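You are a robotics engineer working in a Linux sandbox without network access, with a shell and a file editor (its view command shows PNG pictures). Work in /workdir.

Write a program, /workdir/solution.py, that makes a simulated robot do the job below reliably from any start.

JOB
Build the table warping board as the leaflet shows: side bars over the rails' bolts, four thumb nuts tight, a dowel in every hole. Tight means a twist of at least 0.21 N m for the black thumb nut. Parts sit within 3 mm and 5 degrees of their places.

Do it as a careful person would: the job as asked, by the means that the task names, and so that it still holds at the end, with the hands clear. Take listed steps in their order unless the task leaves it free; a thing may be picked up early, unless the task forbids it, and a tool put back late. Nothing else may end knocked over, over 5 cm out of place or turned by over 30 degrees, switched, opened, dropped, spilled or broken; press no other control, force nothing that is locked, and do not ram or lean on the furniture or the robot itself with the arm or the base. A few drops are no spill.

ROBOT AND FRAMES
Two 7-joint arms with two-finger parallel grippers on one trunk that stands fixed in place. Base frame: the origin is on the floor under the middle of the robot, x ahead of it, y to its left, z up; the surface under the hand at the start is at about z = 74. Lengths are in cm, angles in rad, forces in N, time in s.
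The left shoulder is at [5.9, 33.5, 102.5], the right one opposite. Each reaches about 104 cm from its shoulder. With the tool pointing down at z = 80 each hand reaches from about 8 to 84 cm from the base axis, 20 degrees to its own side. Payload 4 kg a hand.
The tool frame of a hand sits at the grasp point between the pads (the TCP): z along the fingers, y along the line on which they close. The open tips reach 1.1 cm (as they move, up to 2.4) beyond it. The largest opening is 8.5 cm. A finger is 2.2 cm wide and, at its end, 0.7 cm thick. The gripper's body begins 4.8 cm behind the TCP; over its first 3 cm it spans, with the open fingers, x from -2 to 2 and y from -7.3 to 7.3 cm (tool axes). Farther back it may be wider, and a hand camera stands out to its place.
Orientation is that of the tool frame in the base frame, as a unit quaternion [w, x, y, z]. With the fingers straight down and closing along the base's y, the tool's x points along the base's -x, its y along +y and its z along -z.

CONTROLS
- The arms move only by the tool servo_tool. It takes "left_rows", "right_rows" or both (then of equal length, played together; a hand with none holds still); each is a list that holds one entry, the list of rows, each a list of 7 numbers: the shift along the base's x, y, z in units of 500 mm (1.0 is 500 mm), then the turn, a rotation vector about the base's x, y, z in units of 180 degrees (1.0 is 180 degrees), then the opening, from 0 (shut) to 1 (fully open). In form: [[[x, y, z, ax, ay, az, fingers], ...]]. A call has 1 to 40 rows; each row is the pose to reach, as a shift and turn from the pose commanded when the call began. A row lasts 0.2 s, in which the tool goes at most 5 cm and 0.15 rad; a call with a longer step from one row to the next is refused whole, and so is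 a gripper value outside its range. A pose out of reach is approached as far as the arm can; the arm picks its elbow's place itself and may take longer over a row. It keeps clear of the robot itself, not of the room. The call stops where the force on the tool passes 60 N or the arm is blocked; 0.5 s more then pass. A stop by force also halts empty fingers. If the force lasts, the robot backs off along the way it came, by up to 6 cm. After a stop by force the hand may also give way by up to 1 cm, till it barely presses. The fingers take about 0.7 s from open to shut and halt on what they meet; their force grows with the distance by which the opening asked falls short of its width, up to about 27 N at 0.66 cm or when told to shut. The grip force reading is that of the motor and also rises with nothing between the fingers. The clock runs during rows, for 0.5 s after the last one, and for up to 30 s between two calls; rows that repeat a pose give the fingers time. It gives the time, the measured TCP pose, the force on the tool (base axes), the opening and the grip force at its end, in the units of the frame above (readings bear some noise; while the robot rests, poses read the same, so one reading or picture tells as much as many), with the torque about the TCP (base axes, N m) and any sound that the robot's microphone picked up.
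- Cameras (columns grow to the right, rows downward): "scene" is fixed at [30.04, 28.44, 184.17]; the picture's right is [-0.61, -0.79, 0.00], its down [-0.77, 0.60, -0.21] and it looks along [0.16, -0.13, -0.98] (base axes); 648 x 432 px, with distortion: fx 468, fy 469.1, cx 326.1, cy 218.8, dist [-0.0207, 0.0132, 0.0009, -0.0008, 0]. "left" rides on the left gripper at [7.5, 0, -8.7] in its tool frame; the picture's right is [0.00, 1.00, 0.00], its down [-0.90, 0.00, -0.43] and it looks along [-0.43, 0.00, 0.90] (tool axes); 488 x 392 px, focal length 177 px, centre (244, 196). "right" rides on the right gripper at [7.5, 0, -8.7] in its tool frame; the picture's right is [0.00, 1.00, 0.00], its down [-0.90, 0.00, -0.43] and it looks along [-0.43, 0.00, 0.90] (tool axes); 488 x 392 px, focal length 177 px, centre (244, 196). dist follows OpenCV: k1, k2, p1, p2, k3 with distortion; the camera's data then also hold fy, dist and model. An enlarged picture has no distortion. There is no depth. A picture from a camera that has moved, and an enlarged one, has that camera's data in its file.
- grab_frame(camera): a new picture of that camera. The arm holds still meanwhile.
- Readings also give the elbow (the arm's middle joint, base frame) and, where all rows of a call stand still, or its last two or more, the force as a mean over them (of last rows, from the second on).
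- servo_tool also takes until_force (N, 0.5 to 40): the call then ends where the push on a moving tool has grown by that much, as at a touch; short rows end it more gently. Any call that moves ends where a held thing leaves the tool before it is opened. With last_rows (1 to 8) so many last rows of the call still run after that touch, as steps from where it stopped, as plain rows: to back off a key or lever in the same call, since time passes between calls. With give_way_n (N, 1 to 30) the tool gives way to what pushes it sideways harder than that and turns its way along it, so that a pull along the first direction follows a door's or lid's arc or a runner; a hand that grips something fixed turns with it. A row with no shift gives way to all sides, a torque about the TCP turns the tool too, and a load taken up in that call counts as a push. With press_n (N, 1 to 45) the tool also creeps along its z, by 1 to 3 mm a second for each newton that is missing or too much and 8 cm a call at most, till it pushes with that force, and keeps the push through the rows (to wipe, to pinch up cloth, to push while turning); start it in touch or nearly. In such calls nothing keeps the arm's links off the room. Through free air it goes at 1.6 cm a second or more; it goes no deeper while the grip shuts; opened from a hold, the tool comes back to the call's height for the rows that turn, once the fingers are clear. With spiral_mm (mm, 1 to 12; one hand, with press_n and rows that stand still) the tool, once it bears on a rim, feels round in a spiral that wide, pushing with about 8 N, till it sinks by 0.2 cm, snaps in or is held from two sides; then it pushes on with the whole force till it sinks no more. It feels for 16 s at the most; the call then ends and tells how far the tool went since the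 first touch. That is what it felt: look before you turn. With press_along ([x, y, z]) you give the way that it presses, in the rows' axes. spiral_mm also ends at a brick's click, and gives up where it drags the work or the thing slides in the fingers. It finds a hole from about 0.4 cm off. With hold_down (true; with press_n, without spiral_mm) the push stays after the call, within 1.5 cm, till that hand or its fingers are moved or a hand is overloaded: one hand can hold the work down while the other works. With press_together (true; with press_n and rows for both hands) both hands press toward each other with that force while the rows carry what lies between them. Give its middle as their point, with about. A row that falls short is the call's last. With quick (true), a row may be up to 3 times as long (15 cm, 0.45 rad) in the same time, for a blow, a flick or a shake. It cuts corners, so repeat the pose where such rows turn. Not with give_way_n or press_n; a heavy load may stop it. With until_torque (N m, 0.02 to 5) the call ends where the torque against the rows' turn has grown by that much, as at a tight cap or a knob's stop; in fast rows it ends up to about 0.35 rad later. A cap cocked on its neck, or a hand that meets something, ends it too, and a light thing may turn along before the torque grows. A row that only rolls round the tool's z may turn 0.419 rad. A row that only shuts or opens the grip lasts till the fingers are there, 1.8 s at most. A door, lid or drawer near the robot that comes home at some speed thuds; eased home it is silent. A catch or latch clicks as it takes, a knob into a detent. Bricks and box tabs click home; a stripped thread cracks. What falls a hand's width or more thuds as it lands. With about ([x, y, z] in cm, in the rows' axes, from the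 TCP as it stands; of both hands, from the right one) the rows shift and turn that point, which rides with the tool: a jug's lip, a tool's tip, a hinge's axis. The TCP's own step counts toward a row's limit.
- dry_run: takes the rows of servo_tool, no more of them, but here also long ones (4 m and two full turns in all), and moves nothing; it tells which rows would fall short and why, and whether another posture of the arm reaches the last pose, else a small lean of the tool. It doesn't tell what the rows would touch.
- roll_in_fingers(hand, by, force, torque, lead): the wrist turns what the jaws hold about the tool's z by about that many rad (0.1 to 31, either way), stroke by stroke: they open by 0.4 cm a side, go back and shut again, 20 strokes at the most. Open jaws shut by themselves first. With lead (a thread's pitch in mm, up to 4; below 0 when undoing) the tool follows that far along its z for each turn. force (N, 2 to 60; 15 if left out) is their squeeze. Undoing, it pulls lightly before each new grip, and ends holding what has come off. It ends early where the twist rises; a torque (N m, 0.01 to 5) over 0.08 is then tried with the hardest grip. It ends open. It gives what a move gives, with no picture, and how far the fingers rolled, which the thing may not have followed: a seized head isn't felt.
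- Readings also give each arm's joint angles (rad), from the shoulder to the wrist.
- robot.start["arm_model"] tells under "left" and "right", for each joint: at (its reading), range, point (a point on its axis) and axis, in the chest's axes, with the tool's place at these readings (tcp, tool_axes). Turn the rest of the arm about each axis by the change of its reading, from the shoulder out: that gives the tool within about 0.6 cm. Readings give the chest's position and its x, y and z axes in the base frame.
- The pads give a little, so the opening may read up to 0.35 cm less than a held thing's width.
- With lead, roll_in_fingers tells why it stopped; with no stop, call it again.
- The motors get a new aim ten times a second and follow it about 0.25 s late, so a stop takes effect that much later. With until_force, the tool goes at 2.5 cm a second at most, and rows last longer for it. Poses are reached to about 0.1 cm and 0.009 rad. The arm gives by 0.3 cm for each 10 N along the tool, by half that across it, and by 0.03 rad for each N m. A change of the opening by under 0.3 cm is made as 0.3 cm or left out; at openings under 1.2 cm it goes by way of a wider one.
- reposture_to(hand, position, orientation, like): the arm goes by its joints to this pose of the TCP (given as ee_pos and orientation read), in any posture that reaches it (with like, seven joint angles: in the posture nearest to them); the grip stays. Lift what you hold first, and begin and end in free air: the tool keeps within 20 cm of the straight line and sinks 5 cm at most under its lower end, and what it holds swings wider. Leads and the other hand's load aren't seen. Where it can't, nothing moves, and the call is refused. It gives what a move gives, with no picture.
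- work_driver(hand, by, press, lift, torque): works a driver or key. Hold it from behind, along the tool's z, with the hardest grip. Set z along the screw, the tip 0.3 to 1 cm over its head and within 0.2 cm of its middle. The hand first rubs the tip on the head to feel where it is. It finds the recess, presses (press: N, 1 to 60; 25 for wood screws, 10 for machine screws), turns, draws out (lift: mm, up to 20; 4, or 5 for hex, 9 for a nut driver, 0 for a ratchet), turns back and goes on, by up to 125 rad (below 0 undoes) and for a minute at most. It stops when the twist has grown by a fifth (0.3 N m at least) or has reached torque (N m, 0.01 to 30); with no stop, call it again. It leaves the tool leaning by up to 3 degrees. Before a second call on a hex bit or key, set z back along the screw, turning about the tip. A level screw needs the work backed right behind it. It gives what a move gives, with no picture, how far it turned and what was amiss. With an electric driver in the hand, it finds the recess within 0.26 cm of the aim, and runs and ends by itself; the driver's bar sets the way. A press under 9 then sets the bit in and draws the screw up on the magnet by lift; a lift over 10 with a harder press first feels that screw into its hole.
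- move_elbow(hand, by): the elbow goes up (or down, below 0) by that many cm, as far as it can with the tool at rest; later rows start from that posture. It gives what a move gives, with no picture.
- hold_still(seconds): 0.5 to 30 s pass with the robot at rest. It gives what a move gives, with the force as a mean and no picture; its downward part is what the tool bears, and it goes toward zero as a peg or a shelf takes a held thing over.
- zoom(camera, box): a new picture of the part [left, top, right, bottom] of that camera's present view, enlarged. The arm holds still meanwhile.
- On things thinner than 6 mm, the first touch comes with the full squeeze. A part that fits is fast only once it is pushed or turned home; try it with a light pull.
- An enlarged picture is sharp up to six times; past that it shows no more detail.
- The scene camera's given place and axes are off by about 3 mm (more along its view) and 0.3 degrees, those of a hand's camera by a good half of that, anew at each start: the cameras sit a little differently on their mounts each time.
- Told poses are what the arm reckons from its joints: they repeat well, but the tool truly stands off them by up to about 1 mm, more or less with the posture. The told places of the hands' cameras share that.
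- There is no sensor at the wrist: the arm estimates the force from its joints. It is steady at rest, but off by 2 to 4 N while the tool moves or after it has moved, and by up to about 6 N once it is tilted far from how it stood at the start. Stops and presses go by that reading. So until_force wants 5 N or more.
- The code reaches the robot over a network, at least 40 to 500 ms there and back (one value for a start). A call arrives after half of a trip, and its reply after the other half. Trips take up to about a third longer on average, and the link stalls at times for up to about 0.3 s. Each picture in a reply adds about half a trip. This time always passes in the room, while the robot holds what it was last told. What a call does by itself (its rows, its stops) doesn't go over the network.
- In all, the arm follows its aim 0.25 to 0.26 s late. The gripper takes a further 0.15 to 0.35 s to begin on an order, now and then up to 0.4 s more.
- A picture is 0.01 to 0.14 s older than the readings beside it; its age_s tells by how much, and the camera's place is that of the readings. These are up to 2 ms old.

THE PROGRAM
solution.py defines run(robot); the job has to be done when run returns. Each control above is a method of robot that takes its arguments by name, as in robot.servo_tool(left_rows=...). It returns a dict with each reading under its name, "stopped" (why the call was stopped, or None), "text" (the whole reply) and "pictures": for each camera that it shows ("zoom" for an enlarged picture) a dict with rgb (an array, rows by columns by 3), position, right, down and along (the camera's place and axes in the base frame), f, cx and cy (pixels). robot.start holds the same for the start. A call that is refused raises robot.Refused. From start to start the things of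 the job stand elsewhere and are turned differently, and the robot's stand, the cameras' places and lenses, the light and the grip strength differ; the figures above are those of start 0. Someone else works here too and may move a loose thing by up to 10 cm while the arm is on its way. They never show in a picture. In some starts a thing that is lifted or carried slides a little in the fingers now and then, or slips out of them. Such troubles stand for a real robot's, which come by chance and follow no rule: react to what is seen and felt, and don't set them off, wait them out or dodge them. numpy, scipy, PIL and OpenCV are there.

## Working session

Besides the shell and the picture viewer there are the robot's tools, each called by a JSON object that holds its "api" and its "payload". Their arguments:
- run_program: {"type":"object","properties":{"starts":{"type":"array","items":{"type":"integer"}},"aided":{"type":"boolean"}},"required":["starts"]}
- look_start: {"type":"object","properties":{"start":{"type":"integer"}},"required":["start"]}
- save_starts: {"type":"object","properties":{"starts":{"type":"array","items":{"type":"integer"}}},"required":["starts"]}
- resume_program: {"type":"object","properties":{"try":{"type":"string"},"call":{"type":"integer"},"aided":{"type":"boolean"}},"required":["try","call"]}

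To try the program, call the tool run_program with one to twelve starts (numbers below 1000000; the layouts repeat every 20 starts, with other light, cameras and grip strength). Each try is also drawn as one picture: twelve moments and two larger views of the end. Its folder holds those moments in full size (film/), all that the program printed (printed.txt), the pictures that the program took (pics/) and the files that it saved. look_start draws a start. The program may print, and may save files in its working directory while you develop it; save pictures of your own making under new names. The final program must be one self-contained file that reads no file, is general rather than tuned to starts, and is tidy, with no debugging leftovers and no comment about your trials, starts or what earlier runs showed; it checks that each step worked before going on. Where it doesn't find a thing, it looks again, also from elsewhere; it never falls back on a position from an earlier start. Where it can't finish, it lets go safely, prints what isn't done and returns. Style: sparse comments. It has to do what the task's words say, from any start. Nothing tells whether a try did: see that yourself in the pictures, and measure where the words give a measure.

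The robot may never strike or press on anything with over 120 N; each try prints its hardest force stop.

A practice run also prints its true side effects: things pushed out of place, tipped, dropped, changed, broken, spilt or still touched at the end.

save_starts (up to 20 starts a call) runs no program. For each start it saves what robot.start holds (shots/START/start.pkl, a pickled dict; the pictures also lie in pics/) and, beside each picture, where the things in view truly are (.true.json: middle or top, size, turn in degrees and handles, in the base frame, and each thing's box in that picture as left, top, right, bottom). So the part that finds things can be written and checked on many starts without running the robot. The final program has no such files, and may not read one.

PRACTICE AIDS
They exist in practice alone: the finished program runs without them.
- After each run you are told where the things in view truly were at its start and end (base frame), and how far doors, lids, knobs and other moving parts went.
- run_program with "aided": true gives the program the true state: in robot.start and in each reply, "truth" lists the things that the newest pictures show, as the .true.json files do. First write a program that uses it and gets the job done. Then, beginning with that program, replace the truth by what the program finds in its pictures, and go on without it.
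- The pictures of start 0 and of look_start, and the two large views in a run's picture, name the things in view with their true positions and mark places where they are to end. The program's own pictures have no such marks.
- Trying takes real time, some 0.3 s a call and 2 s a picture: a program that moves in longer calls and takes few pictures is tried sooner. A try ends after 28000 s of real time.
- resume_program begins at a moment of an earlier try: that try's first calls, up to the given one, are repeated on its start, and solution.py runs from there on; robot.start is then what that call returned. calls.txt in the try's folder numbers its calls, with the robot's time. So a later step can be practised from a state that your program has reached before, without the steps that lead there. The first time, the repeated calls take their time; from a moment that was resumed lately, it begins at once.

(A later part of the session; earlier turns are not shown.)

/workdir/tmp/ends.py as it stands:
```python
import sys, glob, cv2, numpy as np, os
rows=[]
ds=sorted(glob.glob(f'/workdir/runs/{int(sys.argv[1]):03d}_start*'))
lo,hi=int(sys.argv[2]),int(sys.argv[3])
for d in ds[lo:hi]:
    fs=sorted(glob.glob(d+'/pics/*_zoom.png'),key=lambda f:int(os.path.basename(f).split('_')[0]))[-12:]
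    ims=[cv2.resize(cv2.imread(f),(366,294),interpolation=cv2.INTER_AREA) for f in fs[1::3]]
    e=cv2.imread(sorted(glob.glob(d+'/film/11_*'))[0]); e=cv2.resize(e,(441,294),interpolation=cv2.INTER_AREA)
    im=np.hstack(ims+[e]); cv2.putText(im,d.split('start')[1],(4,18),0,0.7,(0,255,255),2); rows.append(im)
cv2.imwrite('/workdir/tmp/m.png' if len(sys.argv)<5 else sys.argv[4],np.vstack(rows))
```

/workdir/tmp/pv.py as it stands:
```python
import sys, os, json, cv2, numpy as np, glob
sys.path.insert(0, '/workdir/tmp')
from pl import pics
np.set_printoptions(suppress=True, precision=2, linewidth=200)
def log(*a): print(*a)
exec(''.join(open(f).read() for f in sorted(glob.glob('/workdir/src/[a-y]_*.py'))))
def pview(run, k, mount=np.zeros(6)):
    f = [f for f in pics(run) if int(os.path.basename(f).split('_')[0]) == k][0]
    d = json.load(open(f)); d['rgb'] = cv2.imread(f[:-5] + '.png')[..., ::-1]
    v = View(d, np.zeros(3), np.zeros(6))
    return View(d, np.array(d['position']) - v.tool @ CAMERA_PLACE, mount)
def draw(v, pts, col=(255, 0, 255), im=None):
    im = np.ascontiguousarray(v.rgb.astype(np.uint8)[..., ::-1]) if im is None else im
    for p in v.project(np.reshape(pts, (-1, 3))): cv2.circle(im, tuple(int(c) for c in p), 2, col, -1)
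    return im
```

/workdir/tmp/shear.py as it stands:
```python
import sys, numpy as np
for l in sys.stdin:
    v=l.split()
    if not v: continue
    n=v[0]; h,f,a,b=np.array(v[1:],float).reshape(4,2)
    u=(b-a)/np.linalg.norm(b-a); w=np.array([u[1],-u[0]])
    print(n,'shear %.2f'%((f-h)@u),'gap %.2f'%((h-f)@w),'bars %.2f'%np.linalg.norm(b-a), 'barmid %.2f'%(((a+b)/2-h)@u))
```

{"api": "run_program", "payload": {"starts": [1030,1031,1032,1033,1034,1035,1036,1037,1038,1039,1040,1041]}}

```text
start 1030: the program ran to its end; ended at 1971 s after 675 calls; force stops 0; side effects: none; picture: runs/065_start1030/film.png
truly, at the start (base frame, cm): head rail middle [50.3, 15.7, 75.7], turned -86.0 degrees; foot rail middle [42.2, 42.0, 76.3], turned 5.0 degrees; side bar middle [41.5, 49.0, 75.8], turned -85.0 degrees; side bar middle [40.1, 59.0, 75.8], turned 89.0 degrees; birch dowel middle [39.5, -10.7, 80.3], turned -90.0 degrees; birch dowel middle [39.5, -15.2, 80.3], turned -90.0 degrees; birch dowel middle [39.5, -19.7, 80.3], turned -90.0 degrees; birch dowel middle [39.5, -24.2, 80.3], turned -90.0 degrees; birch dowel middle [44.0, -10.7, 80.3], turned -90.0 degrees; birch dowel middle [44.0, -15.2, 80.3], turned -90.0 degrees; birch dowel middle [44.0, -19.7, 80.3], turned -90.0 degrees; birch dowel middle [44.0, -24.2, 80.3], turned -90.0 degrees; birch dowel middle [48.5, -10.7, 80.3], turned -90.0 degrees; birch dowel middle [48.5, -15.2, 80.3], turned -90.0 degrees; birch dowel middle [48.5, -19.7, 80.3], turned -90.0 degrees; birch dowel middle [48.5, -24.2, 80.3], turned -90.0 degrees
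truly, at the end (base frame, cm): head rail middle [50.0, 15.9, 75.7], turned -85.0 degrees; foot rail middle [26.2, 13.8, 75.7], turned -85.0 degrees; side bar middle [39.6, -1.1, 75.2], turned -85.0 degrees; side bar middle [36.7, 30.8, 75.2], turned 95.0 degrees; birch dowel middle [50.0, 15.8, 80.1], turned -76.0 degrees; birch dowel middle [26.9, 5.8, 80.1], turned -57.0 degrees; birch dowel middle [38.9, 31.0, 80.1], turned -37.0 degrees; birch dowel middle [33.0, -1.7, 80.1], turned -55.0 degrees; birch dowel middle [49.6, 20.9, 80.1], turned -56.0 degrees; birch dowel middle [30.1, 30.1, 80.1], turned -47.0 degrees; birch dowel middle [43.3, 31.4, 80.1], turned -39.0 degrees; birch dowel middle [41.7, -0.9, 80.1], turned -61.0 degrees; birch dowel middle [49.1, 25.8, 80.1], turned -53.0 degrees; birch dowel middle [34.5, 30.6, 80.1], turned -47.0 degrees; birch dowel middle [37.3, -1.3, 80.1], turned -61.0 degrees; birch dowel middle [46.1, -0.5, 80.1], turned -63.0 degrees
Done: the frame.
Done: the thumb nuts.
Done: the dowels.

start 1031: the program ran to its end; ended at 1792 s after 689 calls; force stops 0; side effects: none; picture: runs/065_start1031/film.png
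truly, at the start (base frame, cm): head rail middle [50.0, 16.6, 75.7], turned -91.0 degrees; foot rail middle [36.7, 46.0, 76.3], turned -8.0 degrees; side bar middle [37.7, 53.0, 75.8], turned -98.0 degrees; side bar middle [35.9, 60.8, 75.8], turned 81.0 degrees; birch dowel middle [39.5, -5.7, 80.3], turned -90.0 degrees; birch dowel middle [39.5, -10.2, 80.3], turned -90.0 degrees; birch dowel middle [39.5, -14.7, 80.3], turned -90.0 degrees; birch dowel middle [39.5, -19.2, 80.3], turned -90.0 degrees; birch dowel middle [44.0, -5.7, 80.3], turned -90.0 degrees; birch dowel middle [44.0, -10.2, 80.3], turned -90.0 degrees; birch dowel middle [44.0, -14.7, 80.3], turned -90.0 degrees; birch dowel middle [44.0, -19.2, 80.3], turned -90.0 degrees; birch dowel middle [48.5, -5.7, 80.3], turned -90.0 degrees; birch dowel middle [48.5, -10.2, 80.3], turned -90.0 degrees; birch dowel middle [48.5, -14.7, 80.3], turned -90.0 degrees; birch dowel middle [48.5, -19.2, 80.3], turned -90.0 degrees
truly, at the end (base frame, cm): head rail middle [55.8, 20.1, 75.7], turned -92.0 degrees; foot rail middle [31.8, 20.6, 75.7], turned -92.0 degrees; side bar middle [43.4, 4.4, 75.2], turned -91.0 degrees; side bar middle [44.2, 36.3, 75.2], turned 89.0 degrees; birch dowel middle [55.8, 20.1, 80.1], turned -49.0 degrees; birch dowel middle [31.6, 12.6, 80.1], turned -64.0 degrees; birch dowel middle [37.6, 36.4, 80.1], turned -29.0 degrees; birch dowel middle [41.2, 4.5, 80.1], turned -66.0 degrees; birch dowel middle [55.9, 25.1, 80.1], turned -54.0 degrees; birch dowel middle [46.4, 36.2, 80.1], turned -37.0 degrees; birch dowel middle [42.0, 36.3, 80.1], turned -34.0 degrees; birch dowel middle [36.8, 4.5, 80.1], turned -59.0 degrees; birch dowel middle [56.1, 30.1, 80.1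], turned -52.0 degrees; birch dowel middle [50.8, 36.2, 80.1], turned -41.0 degrees; birch dowel middle [50.0, 4.3, 80.1], turned -74.0 degrees; birch dowel middle [45.6, 4.3, 80.1], turned -65.0 degrees
Done: the frame.
Done: the thumb nuts.
Done: the dowels.

start 1032: the program ran to its end; ended at 1915 s after 695 calls; force stops 0; side effects: none; picture: runs/065_start1032/film.png
truly, at the start (base frame, cm): head rail middle [55.4, 12.7, 75.7], turned -94.0 degrees; foot rail middle [43.3, 37.2, 76.3], turned -4.0 degrees; side bar middle [43.8, 44.2, 75.8], turned -94.0 degrees; side bar middle [44.3, 51.1, 75.8], turned -94.0 degrees; birch dowel middle [46.0, -14.9, 80.3], turned -90.0 degrees; birch dowel middle [46.0, -19.4, 80.3], turned -90.0 degrees; birch dowel middle [46.0, -23.9, 80.3], turned -90.0 degrees; birch dowel middle [46.0, -28.4, 80.3], turned -90.0 degrees; birch dowel middle [50.5, -14.9, 80.3], turned -90.0 degrees; birch dowel middle [50.5, -19.4, 80.3], turned -90.0 degrees; birch dowel middle [50.5, -23.9, 80.3], turned -90.0 degrees; birch dowel middle [50.5, -28.4, 80.3], turned -90.0 degrees; birch dowel middle [55.0, -15.0, 80.3], turned -90.0 degrees; birch dowel middle [55.0, -19.5, 80.3], turned -90.0 degrees; birch dowel middle [55.0, -24.0, 80.3], turned -90.0 degrees; birch dowel middle [55.0, -28.5, 80.3], turned -90.0 degrees
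truly, at the end (base frame, cm): head rail middle [54.4, 11.2, 75.7], turned -92.0 degrees; foot rail middle [30.5, 11.9, 75.7], turned -92.0 degrees; side bar middle [42.0, -4.5, 75.2], turned -92.0 degrees; side bar middle [42.8, 27.5, 75.2], turned -91.0 degrees; birch dowel middle [54.5, 16.2, 80.1], turned -58.0 degrees; birch dowel middle [30.2, 3.8, 80.1], turned -52.0 degrees; birch dowel middle [45.0, 27.4, 80.1], turned -46.0 degrees; birch dowel middle [35.4, -4.4, 80.1], turned -53.0 degrees; birch dowel middle [54.7, 21.2, 80.1], turned -57.0 degrees; birch dowel middle [36.2, 27.6, 80.1], turned -43.0 degrees; birch dowel middle [49.4, 27.3, 80.1], turned -46.0 degrees; birch dowel middle [44.2, -4.6, 80.1], turned -60.0 degrees; birch dowel middle [54.4, 11.1, 80.1], turned -68.0 degrees; birch dowel middle [40.6, 27.5, 80.1], turned -46.0 degrees; birch dowel middle [39.8, -4.5, 80.1], turned -60.0 degrees; birch dowel middle [48.6, -4.7, 80.1], turned -63.0 degrees
Done: the frame.
Trying again: the thumb nut has moved.
Done: the thumb nuts.
Done: the dowels.

start 1033: the program ran to its end; ended at 1811 s after 665 calls; force stops 0; side effects: none; picture: runs/065_start1033/film.png
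truly, at the start (base frame, cm): head rail middle [50.5, 11.8, 75.7], turned -91.0 degrees; foot rail middle [45.0, 42.8, 76.3], turned -5.0 degrees; side bar middle [45.6, 49.7, 75.8], turned -95.0 degrees; side bar middle [46.1, 56.7, 75.8], turned -95.0 degrees; birch dowel middle [39.5, -10.7, 80.3], turned -90.0 degrees; birch dowel middle [39.5, -15.2, 80.3], turned -90.0 degrees; birch dowel middle [39.5, -19.7, 80.3], turned -90.0 degrees; birch dowel middle [39.5, -24.2, 80.3], turned -90.0 degrees; birch dowel middle [44.0, -10.7, 80.3], turned -90.0 degrees; birch dowel middle [44.0, -15.2, 80.3], turned -90.0 degrees; birch dowel middle [44.0, -19.7, 80.3], turned -90.0 degrees; birch dowel middle [44.0, -24.2, 80.3], turned -90.0 degrees; birch dowel middle [48.5, -10.7, 80.3], turned -90.0 degrees; birch dowel middle [48.5, -15.2, 80.3], turned -90.0 degrees; birch dowel middle [48.5, -19.7, 80.3], turned -90.0 degrees; birch dowel middle [48.5, -24.2, 80.3], turned -90.0 degrees
truly, at the end (base frame, cm): head rail middle [49.5, 14.1, 75.7], turned -90.0 degrees; foot rail middle [25.6, 14.2, 75.7], turned -91.0 degrees; side bar middle [37.4, -1.9, 75.2], turned -91.0 degrees; side bar middle [37.7, 30.2, 75.2], turned -90.0 degrees; birch dowel middle [49.5, 14.0, 80.1], turned -77.0 degrees; birch dowel middle [25.5, 6.2, 80.1], turned -56.0 degrees; birch dowel middle [39.9, 30.1, 80.1], turned -37.0 degrees; birch dowel middle [35.2, -1.9, 80.1], turned -57.0 degrees; birch dowel middle [49.5, 19.1, 80.1], turned -70.0 degrees; birch dowel middle [31.1, 30.2, 80.1], turned -47.0 degrees; birch dowel middle [30.8, -1.8, 80.1], turned -57.0 degrees; birch dowel middle [39.6, -1.9, 80.1], turned -61.0 degrees; birch dowel middle [49.6, 24.1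, 80.1], turned -56.0 degrees; birch dowel middle [35.5, 30.2, 80.1], turned -47.0 degrees; birch dowel middle [44.3, 30.1, 80.1], turned -43.0 degrees; birch dowel middle [44.0, -2.0, 80.1], turned -63.0 degrees
Done: the frame.
Done: the thumb nuts.
Done: the dowels.

start 1034: the program ran to its end; ended at 1857 s after 706 calls; force stops 0; side effects: none; picture: runs/065_start1034/film.png
truly, at the start (base frame, cm): head rail middle [54.8, 25.5, 75.7], turned -87.0 degrees; foot rail middle [44.7, 50.0, 76.3], turned 179.0 degrees; side bar middle [42.5, 58.4, 75.8], turned -87.0 degrees; side bar middle [42.2, 65.4, 75.8], turned -87.0 degrees; birch dowel middle [44.5, -0.7, 80.3], turned -90.0 degrees; birch dowel middle [44.5, -5.2, 80.3], turned -90.0 degrees; birch dowel middle [44.5, -9.7, 80.3], turned -90.0 degrees; birch dowel middle [44.5, -14.2, 80.3], turned -90.0 degrees; birch dowel middle [49.0, -0.7, 80.3], turned -90.0 degrees; birch dowel middle [49.0, -5.2, 80.3], turned -90.0 degrees; birch dowel middle [49.0, -9.7, 80.3], turned -90.0 degrees; birch dowel middle [49.0, -14.2, 80.3], turned -90.0 degrees; birch dowel middle [53.5, -0.7, 80.3], turned -90.0 degrees; birch dowel middle [53.5, -5.2, 80.3], turned -90.0 degrees; birch dowel middle [53.5, -9.7, 80.3], turned -90.0 degrees; birch dowel middle [53.5, -14.2, 80.3], turned -90.0 degrees
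truly, at the end (base frame, cm): head rail middle [54.6, 25.4, 75.7], turned -87.0 degrees; foot rail middle [30.6, 24.0, 75.7], turned -87.0 degrees; side bar middle [43.5, 8.8, 75.2], turned -87.0 degrees; side bar middle [41.7, 40.7, 75.2], turned -86.0 degrees; birch dowel middle [54.5, 25.5, 80.1], turned -59.0 degrees; birch dowel middle [31.1, 16.0, 80.1], turned -63.0 degrees; birch dowel middle [43.8, 40.9, 80.1], turned -30.0 degrees; birch dowel middle [45.7, 8.9, 80.1], turned -77.0 degrees; birch dowel middle [54.2, 30.4, 80.1], turned -56.0 degrees; birch dowel middle [35.1, 40.3, 80.1], turned -36.0 degrees; birch dowel middle [48.2, 41.1, 80.1], turned -35.0 degrees; birch dowel middle [41.3, 8.6, 80.1], turned -65.0 degrees; birch dowel middle [53.9, 35.4, 80.1], turned -53.0 degrees; birch dowel middle [39.5, 40.6, 80.1], turned -40.0 degrees; birch dowel middle [50.0, 9.1, 80.1], turned -74.0 degrees; birch dowel middle [36.9, 8.4, 80.1], turned -58.0 degrees
Trying again: the load is not in the fingers.
Done: the frame.
Done: the thumb nuts.
Done: the dowels.

start 1035: the program ran to its end; ended at 1858 s after 692 calls; force stops 0; side effects: none; picture: runs/065_start1035/film.png
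truly, at the start (base frame, cm): head rail middle [49.1, 22.1, 75.7], turned -93.0 degrees; foot rail middle [44.7, 49.0, 76.3], turned 2.0 degrees; side bar middle [44.4, 56.0, 75.8], turned -88.0 degrees; side bar middle [44.2, 63.0, 75.8], turned -88.0 degrees; birch dowel middle [39.5, -5.7, 80.3], turned -90.0 degrees; birch dowel middle [39.5, -10.2, 80.3], turned -90.0 degrees; birch dowel middle [39.5, -14.7, 80.3], turned -90.0 degrees; birch dowel middle [39.5, -19.2, 80.3], turned -90.0 degrees; birch dowel middle [44.0, -5.7, 80.3], turned -90.0 degrees; birch dowel middle [44.0, -10.2, 80.3], turned -90.0 degrees; birch dowel middle [44.0, -14.7, 80.3], turned -90.0 degrees; birch dowel middle [44.0, -19.2, 80.3], turned -90.0 degrees; birch dowel middle [48.5, -5.7, 80.3], turned -90.0 degrees; birch dowel middle [48.5, -10.2, 80.3], turned -90.0 degrees; birch dowel middle [48.5, -14.7, 80.3], turned -90.0 degrees; birch dowel middle [48.5, -19.2, 80.3], turned -90.0 degrees
truly, at the end (base frame, cm): head rail middle [54.1, 22.1, 75.7], turned -91.0 degrees; foot rail middle [30.1, 22.3, 75.7], turned -91.0 degrees; side bar middle [41.9, 6.2, 75.2], turned -90.0 degrees; side bar middle [42.3, 38.2, 75.2], turned -90.0 degrees; birch dowel middle [54.0, 22.1, 80.1], turned -54.0 degrees; birch dowel middle [29.9, 14.3, 80.1], turned -60.0 degrees; birch dowel middle [40.0, 38.2, 80.1], turned -27.0 degrees; birch dowel middle [39.6, 6.2, 80.1], turned -63.0 degrees; birch dowel middle [54.1, 27.1, 80.1], turned -52.0 degrees; birch dowel middle [44.4, 38.2, 80.1], turned -34.0 degrees; birch dowel middle [35.6, 38.2, 80.1], turned -27.0 degrees; birch dowel middle [44.0, 6.2, 80.1], turned -41.0 degrees; birch dowel middle [54.2, 32.1, 80.1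], turned -50.0 degrees; birch dowel middle [48.8, 38.2, 80.1], turned -38.0 degrees; birch dowel middle [35.3, 6.2, 80.1], turned -60.0 degrees; birch dowel middle [48.4, 6.1, 80.1], turned -65.0 degrees
Done: the frame.
Done: the thumb nuts.
Done: the dowels.

start 1036: the program ran to its end; ended at 1980 s after 677 calls; force stops 0; side effects: none; picture: runs/065_start1036/film.png
truly, at the start (base frame, cm): head rail middle [49.3, 16.8, 75.7], turned -88.0 degrees; foot rail middle [38.9, 41.7, 76.3], turned 1.0 degrees; side bar middle [38.7, 48.7, 75.8], turned -89.0 degrees; side bar middle [38.5, 55.7, 75.8], turned -89.0 degrees; birch dowel middle [39.5, -10.7, 80.3], turned -90.0 degrees; birch dowel middle [39.5, -15.2, 80.3], turned -90.0 degrees; birch dowel middle [39.5, -19.7, 80.3], turned -90.0 degrees; birch dowel middle [39.5, -24.2, 80.3], turned -90.0 degrees; birch dowel middle [44.0, -10.7, 80.3], turned -90.0 degrees; birch dowel middle [44.0, -15.2, 80.3], turned -90.0 degrees; birch dowel middle [44.0, -19.7, 80.3], turned -90.0 degrees; birch dowel middle [44.0, -24.2, 80.3], turned -90.0 degrees; birch dowel middle [48.5, -10.7, 80.3], turned -90.0 degrees; birch dowel middle [48.5, -15.2, 80.3], turned -90.0 degrees; birch dowel middle [48.5, -19.7, 80.3], turned -90.0 degrees; birch dowel middle [48.5, -24.2, 80.3], turned -90.0 degrees
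truly, at the end (base frame, cm): head rail middle [49.2, 16.2, 75.7], turned -89.0 degrees; foot rail middle [25.2, 15.6, 75.7], turned -89.0 degrees; side bar middle [37.5, -0.2, 75.2], turned -89.0 degrees; side bar middle [36.9, 31.9, 75.2], turned -89.0 degrees; birch dowel middle [49.2, 16.2, 80.1], turned -76.0 degrees; birch dowel middle [25.3, 7.6, 80.1], turned -55.0 degrees; birch dowel middle [39.7, -0.1, 80.1], turned -60.0 degrees; birch dowel middle [30.3, 31.8, 80.1], turned -40.0 degrees; birch dowel middle [35.3, -0.3, 80.1], turned -55.0 degrees; birch dowel middle [44.1, 0.0, 80.1], turned -65.0 degrees; birch dowel middle [30.9, -0.4, 80.1], turned -49.0 degrees; black thumb nut middle [48.8, 32.2, 77.1], turned -56.0 degrees; black thumb nut middle [24.9, 31.6, 77.1], turned 67.0 degrees; black thumb nut middle [25.5, -0.4, 77.1], turned 157.0 degrees; rail board middle [38.7, 48.7, 74.3], turned -89.0 degrees; blue towel middle [54.0, 71.6, 76.6], its own corners [[48.4, 63.0, 74.9], [51.7, 68.5, 74.1], [57.5, 80.0, 74.1], [48.0, 68.0, 75.4]], 16% lying open
Done: the frame.
Done: the thumb nuts.
Done: the dowels.

start 1037: the program ran to its end; ended at 1692 s after 665 calls; force stops 0; side effects: none; picture: runs/065_start1037/film.png
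truly, at the start (base frame, cm): head rail middle [54.6, 21.9, 75.7], turned -89.0 degrees; foot rail middle [43.1, 46.7, 76.3], turned -2.0 degrees; side bar middle [43.3, 53.7, 75.8], turned -92.0 degrees; side bar middle [43.6, 60.7, 75.8], turned -92.0 degrees; birch dowel middle [45.6, -7.2, 80.3], turned -82.0 degrees; birch dowel middle [46.3, -11.6, 80.3], turned -82.0 degrees; birch dowel middle [46.9, -16.1, 80.3], turned -82.0 degrees; birch dowel middle [47.6, -20.5, 80.3], turned -82.0 degrees; birch dowel middle [50.1, -6.5, 80.3], turned -82.0 degrees; birch dowel middle [50.7, -11.0, 80.3], turned -82.0 degrees; birch dowel middle [51.4, -15.4, 80.3], turned -82.0 degrees; birch dowel middle [52.0, -19.9, 80.3], turned -82.0 degrees; birch dowel middle [54.5, -5.9, 80.3], turned -82.0 degrees; birch dowel middle [55.2, -10.3, 80.3], turned -82.0 degrees; birch dowel middle [55.8, -14.8, 80.3], turned -82.0 degrees; birch dowel middle [56.5, -19.3, 80.3], turned -82.0 degrees
truly, at the end (base frame, cm): head rail middle [54.6, 21.3, 75.7], turned -89.0 degrees; foot rail middle [30.7, 21.0, 75.7], turned -89.0 degrees; side bar middle [42.8, 5.2, 75.2], turned -89.0 degrees; side bar middle [42.5, 37.2, 75.2], turned -89.0 degrees; birch dowel middle [54.6, 21.4, 80.1], turned -50.0 degrees; birch dowel middle [30.8, 12.9, 80.1], turned -48.0 degrees; birch dowel middle [49.1, 37.3, 80.1], turned -29.0 degrees; birch dowel middle [40.6, 5.2, 80.1], turned -51.0 degrees; birch dowel middle [54.6, 26.3, 80.1], turned -47.0 degrees; birch dowel middle [35.9, 37.1, 80.1], turned -31.0 degrees; birch dowel middle [44.7, 37.2, 80.1], turned -29.0 degrees; birch dowel middle [45.0, 5.2, 80.1], turned -53.0 degrees; birch dowel middle [54.5, 31.3, 80.1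], turned -45.0 degrees; birch dowel middle [40.3, 37.1, 80.1], turned -33.0 degrees; birch dowel middle [36.2, 5.1, 80.1], turned -50.0 degrees; birch dowel middle [49.4, 5.3, 80.1], turned -56.0 degrees
Trying again: the load is not in the fingers.
Done: the frame.
Done: the thumb nuts.
Done: the dowels.

start 1038: the program ran to its end; ended at 1830 s after 681 calls; force stops 0; side effects: none; picture: runs/065_start1038/film.png
truly, at the start (base frame, cm): head rail middle [60.0, 27.5, 75.7], turned -83.0 degrees; foot rail middle [57.0, 53.5, 76.3], turned 2.0 degrees; side bar middle [56.7, 60.5, 75.8], turned -88.0 degrees; side bar middle [56.5, 67.5, 75.8], turned -88.0 degrees; birch dowel middle [51.2, -0.9, 80.3], turned -89.0 degrees; birch dowel middle [51.2, -5.4, 80.3], turned -89.0 degrees; birch dowel middle [51.2, -9.9, 80.3], turned -89.0 degrees; birch dowel middle [51.3, -14.4, 80.3], turned -89.0 degrees; birch dowel middle [55.7, -0.9, 80.3], turned -89.0 degrees; birch dowel middle [55.7, -5.4, 80.3], turned -89.0 degrees; birch dowel middle [55.7, -9.9, 80.3], turned -89.0 degrees; birch dowel middle [55.8, -14.4, 80.3], turned -89.0 degrees; birch dowel middle [60.2, -0.8, 80.3], turned -89.0 degrees; birch dowel middle [60.2, -5.3, 80.3], turned -89.0 degrees; birch dowel middle [60.2, -9.8, 80.3], turned -89.0 degrees; birch dowel middle [60.3, -14.3, 80.3], turned -89.0 degrees
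truly, at the end (base frame, cm): head rail middle [60.0, 27.6, 75.7], turned -84.0 degrees; foot rail middle [36.2, 25.2, 75.7], turned -84.0 degrees; side bar middle [49.6, 10.5, 75.2], turned -84.0 degrees; side bar middle [46.5, 42.3, 75.2], turned -84.0 degrees; birch dowel middle [60.0, 27.5, 80.1], turned -59.0 degrees; birch dowel middle [37.0, 17.2, 80.1], turned -64.0 degrees; birch dowel middle [48.7, 42.5, 80.1], turned -45.0 degrees; birch dowel middle [43.1, 9.8, 80.1], turned -63.0 degrees; birch dowel middle [59.5, 32.6, 80.1], turned -56.0 degrees; birch dowel middle [39.9, 41.6, 80.1], turned -39.0 degrees; birch dowel middle [53.1, 43.0, 80.1], turned -38.0 degrees; birch dowel middle [51.8, 10.7, 80.1], turned -66.0 degrees; birch dowel middle [59.0, 37.5, 80.1], turned -53.0 degrees; birch dowel middle [44.3, 42.0, 80.1], turned -42.0 degrees; birch dowel middle [47.4, 10.2, 80.1], turned -67.0 degrees; birch dowel middle [56.2, 11.1, 80.1], turned -62.0 degrees
Done: the frame.
Done: the thumb nuts.
Done: the dowels.

start 1039: the program ran to its end; ended at 1816 s after 707 calls; force stops 0; side effects: none; picture: runs/065_start1039/film.png
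truly, at the start (base frame, cm): head rail middle [48.2, 20.1, 75.7], turned 88.0 degrees; foot rail middle [46.4, 46.1, 76.3], turned 178.0 degrees; side bar middle [45.4, 53.9, 75.8], turned -90.0 degrees; side bar middle [40.0, 63.4, 75.8], turned 87.0 degrees; birch dowel middle [39.5, -5.7, 80.3], turned -90.0 degrees; birch dowel middle [39.5, -10.2, 80.3], turned -90.0 degrees; birch dowel middle [39.5, -14.7, 80.3], turned -90.0 degrees; birch dowel middle [39.5, -19.2, 80.3], turned -90.0 degrees; birch dowel middle [44.0, -5.7, 80.3], turned -90.0 degrees; birch dowel middle [44.0, -10.2, 80.3], turned -90.0 degrees; birch dowel middle [44.0, -14.7, 80.3], turned -90.0 degrees; birch dowel middle [44.0, -19.2, 80.3], turned -90.0 degrees; birch dowel middle [48.5, -5.7, 80.3], turned -90.0 degrees; birch dowel middle [48.5, -10.2, 80.3], turned -90.0 degrees; birch dowel middle [48.5, -14.7, 80.3], turned -90.0 degrees; birch dowel middle [48.5, -19.2, 80.3], turned -90.0 degrees
truly, at the end (base frame, cm): head rail middle [54.5, 21.4, 75.7], turned -90.0 degrees; foot rail middle [30.5, 21.6, 75.7], turned -91.0 degrees; side bar middle [42.3, 5.4, 75.2], turned -90.0 degrees; side bar middle [42.7, 37.5, 75.2], turned 90.0 degrees; birch dowel middle [54.5, 21.4, 80.1], turned -54.0 degrees; birch dowel middle [30.4, 13.5, 80.1], turned -62.0 degrees; birch dowel middle [35.7, 5.4, 80.1], turned -69.0 degrees; birch dowel middle [40.1, 5.4, 80.1], turned -64.0 degrees; birch dowel middle [54.5, 26.3, 80.1], turned -53.0 degrees; birch dowel middle [36.1, 37.5, 80.1], turned -33.0 degrees; birch dowel middle [49.3, 37.4, 80.1], turned -33.0 degrees; birch dowel middle [44.5, 5.4, 80.1], turned -65.0 degrees; birch dowel middle [54.6, 31.3, 80.1],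 turned -50.0 degrees; birch dowel middle [40.5, 37.5, 80.1], turned -37.0 degrees; birch dowel middle [44.9, 37.5, 80.1], turned -35.0 degrees; birch dowel middle [48.9, 5.4, 80.1], turned -66.0 degrees
Trying again: the load is not in the fingers.
Done: the frame.
Done: the thumb nuts.
Done: the dowels.

start 1040: the program ran to its end; ended at 1940 s after 673 calls; force stops 0; side effects: none; picture: runs/065_start1040/film.png
truly, at the start (base frame, cm): head rail middle [59.4, 15.5, 75.7], turned -90.0 degrees; foot rail middle [48.0, 40.4, 76.3], turned -3.0 degrees; side bar middle [48.3, 47.4, 75.8], turned -93.0 degrees; side bar middle [48.7, 54.4, 75.8], turned -93.0 degrees; birch dowel middle [49.5, -10.7, 80.3], turned -90.0 degrees; birch dowel middle [49.5, -15.2, 80.3], turned -90.0 degrees; birch dowel middle [49.5, -19.7, 80.3], turned -90.0 degrees; birch dowel middle [49.5, -24.2, 80.3], turned -90.0 degrees; birch dowel middle [54.0, -10.7, 80.3], turned -90.0 degrees; birch dowel middle [54.0, -15.2, 80.3], turned -90.0 degrees; birch dowel middle [54.0, -19.7, 80.3], turned -90.0 degrees; birch dowel middle [54.0, -24.2, 80.3], turned -90.0 degrees; birch dowel middle [58.5, -10.7, 80.3], turned -90.0 degrees; birch dowel middle [58.5, -15.2, 80.3], turned -90.0 degrees; birch dowel middle [58.5, -19.7, 80.3], turned -90.0 degrees; birch dowel middle [58.5, -24.2, 80.3], turned -90.0 degrees
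truly, at the end (base frame, cm): head rail middle [59.6, 15.3, 75.7], turned -93.0 degrees; foot rail middle [35.7, 16.6, 75.7], turned -93.0 degrees; side bar middle [46.9, 0.0, 75.2], turned -93.0 degrees; side bar middle [48.4, 31.9, 75.2], turned -93.0 degrees; birch dowel middle [59.6, 15.4, 80.1], turned -64.0 degrees; birch dowel middle [35.3, 8.5, 80.1], turned -58.0 degrees; birch dowel middle [50.6, 31.8, 80.1], turned -40.0 degrees; birch dowel middle [40.2, 0.3, 80.1], turned -57.0 degrees; birch dowel middle [59.8, 20.3, 80.1], turned -61.0 degrees; birch dowel middle [41.8, 32.2, 80.1], turned -18.0 degrees; birch dowel middle [55.0, 31.6, 80.1], turned -44.0 degrees; birch dowel middle [49.0, -0.1, 80.1], turned -63.0 degrees; birch dowel middle [60.0, 25.3, 80.1], turned -59.0 degrees; birch dowel middle [46.2, 32.1, 80.1], turned -49.0 degrees; birch dowel middle [44.6, 0.1, 80.1], turned -64.0 degrees; birch dowel middle [53.4, -0.3, 80.1], turned -65.0 degrees
Done: the frame.
Done: the thumb nuts.
Done: the dowels.

start 1041: the program ran to its end; ended at 1922 s after 664 calls; force stops 0; side effects: none; picture: runs/065_start1041/film.png
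truly, at the start (base frame, cm): head rail middle [49.5, 9.5, 75.7], turned -102.0 degrees; foot rail middle [40.9, 36.2, 76.3], turned 3.0 degrees; side bar middle [40.6, 43.2, 75.8], turned -87.0 degrees; side bar middle [46.4, 51.6, 75.8], turned 84.0 degrees; birch dowel middle [39.5, -15.7, 80.3], turned -90.0 degrees; birch dowel middle [39.5, -20.2, 80.3], turned -90.0 degrees; birch dowel middle [39.5, -24.7, 80.3], turned -90.0 degrees; birch dowel middle [39.5, -29.2, 80.3], turned -90.0 degrees; birch dowel middle [44.0, -15.7, 80.3], turned -90.0 degrees; birch dowel middle [44.0, -20.2, 80.3], turned -90.0 degrees; birch dowel middle [44.0, -24.7, 80.3], turned -90.0 degrees; birch dowel middle [44.0, -29.2, 80.3], turned -90.0 degrees; birch dowel middle [48.5, -15.7, 80.3], turned -90.0 degrees; birch dowel middle [48.5, -20.2, 80.3], turned -90.0 degrees; birch dowel middle [48.5, -24.7, 80.3], turned -90.0 degrees; birch dowel middle [48.5, -29.2, 80.3], turned -90.0 degrees
truly, at the end (base frame, cm): head rail middle [49.0, 9.1, 75.7], turned -91.0 degrees; foot rail middle [25.0, 9.5, 75.7], turned -91.0 degrees; side bar middle [36.7, -6.6, 75.2], turned -91.0 degrees; side bar middle [37.3, 25.4, 75.2], turned 89.0 degrees; birch dowel middle [24.8, 1.5, 80.1], turned -49.0 degrees; birch dowel middle [38.8, -6.7, 80.1], turned -58.0 degrees; birch dowel middle [34.4, -6.6, 80.1], turned -54.0 degrees; birch dowel middle [43.2, -6.7, 80.1], turned -65.0 degrees; birch dowel middle [30.0, -6.5, 80.1], turned -49.0 degrees; black thumb nut middle [49.3, 25.1, 77.1], turned 113.0 degrees; black thumb nut middle [24.6, -6.5, 77.1], turned -118.0 degrees; black thumb nut middle [48.6, -6.9, 77.1], turned 105.0 degrees; black thumb nut middle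 [25.3, 25.5, 77.1], turned 58.0 degrees; rail board middle [40.6, 43.2, 74.3], turned -87.0 degrees; blue towel middle [54.0, 66.6, 76.6], its own corners [[48.4, 58.0, 74.9], [51.7, 63.5, 74.1], [57.5, 75.0, 74.1], [48.0, 63.0, 75.4]], 16% lying open; dowel rack middle [38.0, -22.5, 75.2], turned -90.0 degrees
Done: the frame.
Done: the thumb nuts.
Done: the dowels.
```

```bash
cd /workdir; python3 tmp/ends.py 065 0 6 tmp/e65a.png; python3 tmp/ends.py 065 6 12 tmp/e65b.png; python3 tmp/shear.py <<E
1030 50.0 15.9 26.2 13.8 39.6 -1.1 36.7 30.8
1031 55.8 20.1 31.8 20.6 43.4 4.4 44.2 36.3
1032 54.4 11.2 30.5 11.9 42.0 -4.5 42.8 27.5
1033 49.5 14.1 25.6 14.2 37.4 -1.9 37.7 30.2
1034 54.6 25.4 30.6 24.0 43.5 8.8 41.7 40.7
1035 54.1 22.1 30.1 22.3 41.9 6.2 42.3 38.2
1036 49.2 16.2 25.2 15.6 37.5 -0.2 36.9 31.9
1037 54.6 21.3 30.7 21.0 42.8 5.2 42.5 37.2
1038 60.0 27.6 36.2 25.2 49.6 10.5 46.5 42.3
1039 54.5 21.4 30.5 21.6 42.3 5.4 42.7 37.5
1040 59.6 15.3 35.7 16.6 46.9 0.0 48.4 31.9
1041 49.0 9.1 25.0 9.5 36.7 -6.6 37.3 25.4
E
python3 tmp/fm.py <<E | awk '{print $1, $(NF-1), $NF}'
65.1030 50.0 15.9 -85
65.1031 55.8 20.1 -92
65.1032 54.4 11.2 -92
65.1033 49.5 14.1 -90
65.1034 54.6 25.4 -87
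65.1035 54.1 22.1 -91
65.1036 49.2 16.2 -89
65.1037 54.6 21.3 -89
65.1038 60.0 27.6 -84
65.1039 54.5 21.4 -90
65.1040 59.6 15.3 -93
65.1041 49.0 9.1 -91
E
```

```text
1030 shear 0.06 gap 23.89 bars 32.03 barmid 0.03
1031 shear -0.10 gap 24.00 bars 31.91 barmid -0.05
1032 shear 0.10 gap 23.91 bars 32.01 barmid 0.00
1033 shear -0.12 gap 23.90 bars 32.10 barmid -0.06
1034 shear -0.05 gap 24.04 bars 31.95 barmid 0.03
1035 shear -0.10 gap 24.00 bars 32.00 barmid -0.05
1036 shear -0.15 gap 24.01 bars 32.11 barmid -0.13
1037 shear -0.08 gap 23.90 bars 32.00 barmid 0.01
1038 shear -0.08 gap 23.92 bars 31.95 barmid -0.03
1039 shear -0.10 gap 24.00 bars 32.10 barmid -0.10
1040 shear 0.18 gap 23.93 bars 31.94 barmid 0.09
1041 shear -0.05 gap 24.00 bars 32.01 barmid 0.07
65.1030 380:-0.02,0.06(0.02,-0.02) 440:-0.03,0.07(0.01,-0.02)
65.1031 388:0.09,-0.03(0.04,0.17) 460:0.09,-0.03(0.04,0.18)
65.1032 393:-0.04,0.04(0.03,0.01) 459:-0.04,0.04(0.03,0.01)
65.1033 380:0.03,0.04(0.05,-0.03) 435:0.01,0.06(0.01,-0.02)
65.1034 380:0.01,0.02(-0.05,0.00) 443:0.01,0.02(-0.05,-0.00)
65.1035 65.1035  65.1035
65.1036 224:0.01,-0.01(0.13,0.01) 290:0.01,-0.01(0.13,-0.03)
65.1037 363:0.04,0.08(-0.02,0.03) 431:0.04,0.09(-0.02,0.04)
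65.1038 383:-0.04,0.06(-0.07,-0.00) 449:-0.04,0.06(-0.07,0.00)
65.1039 409:-0.05,-0.01(0.03,-0.07) 476:-0.03,-0.02(0.04,-0.07)
65.1040 65.1040  65.1040
65.1041 377:0.14,0.00(0.10,0.06) 435:0.10,0.03(0.07,0.09)
```

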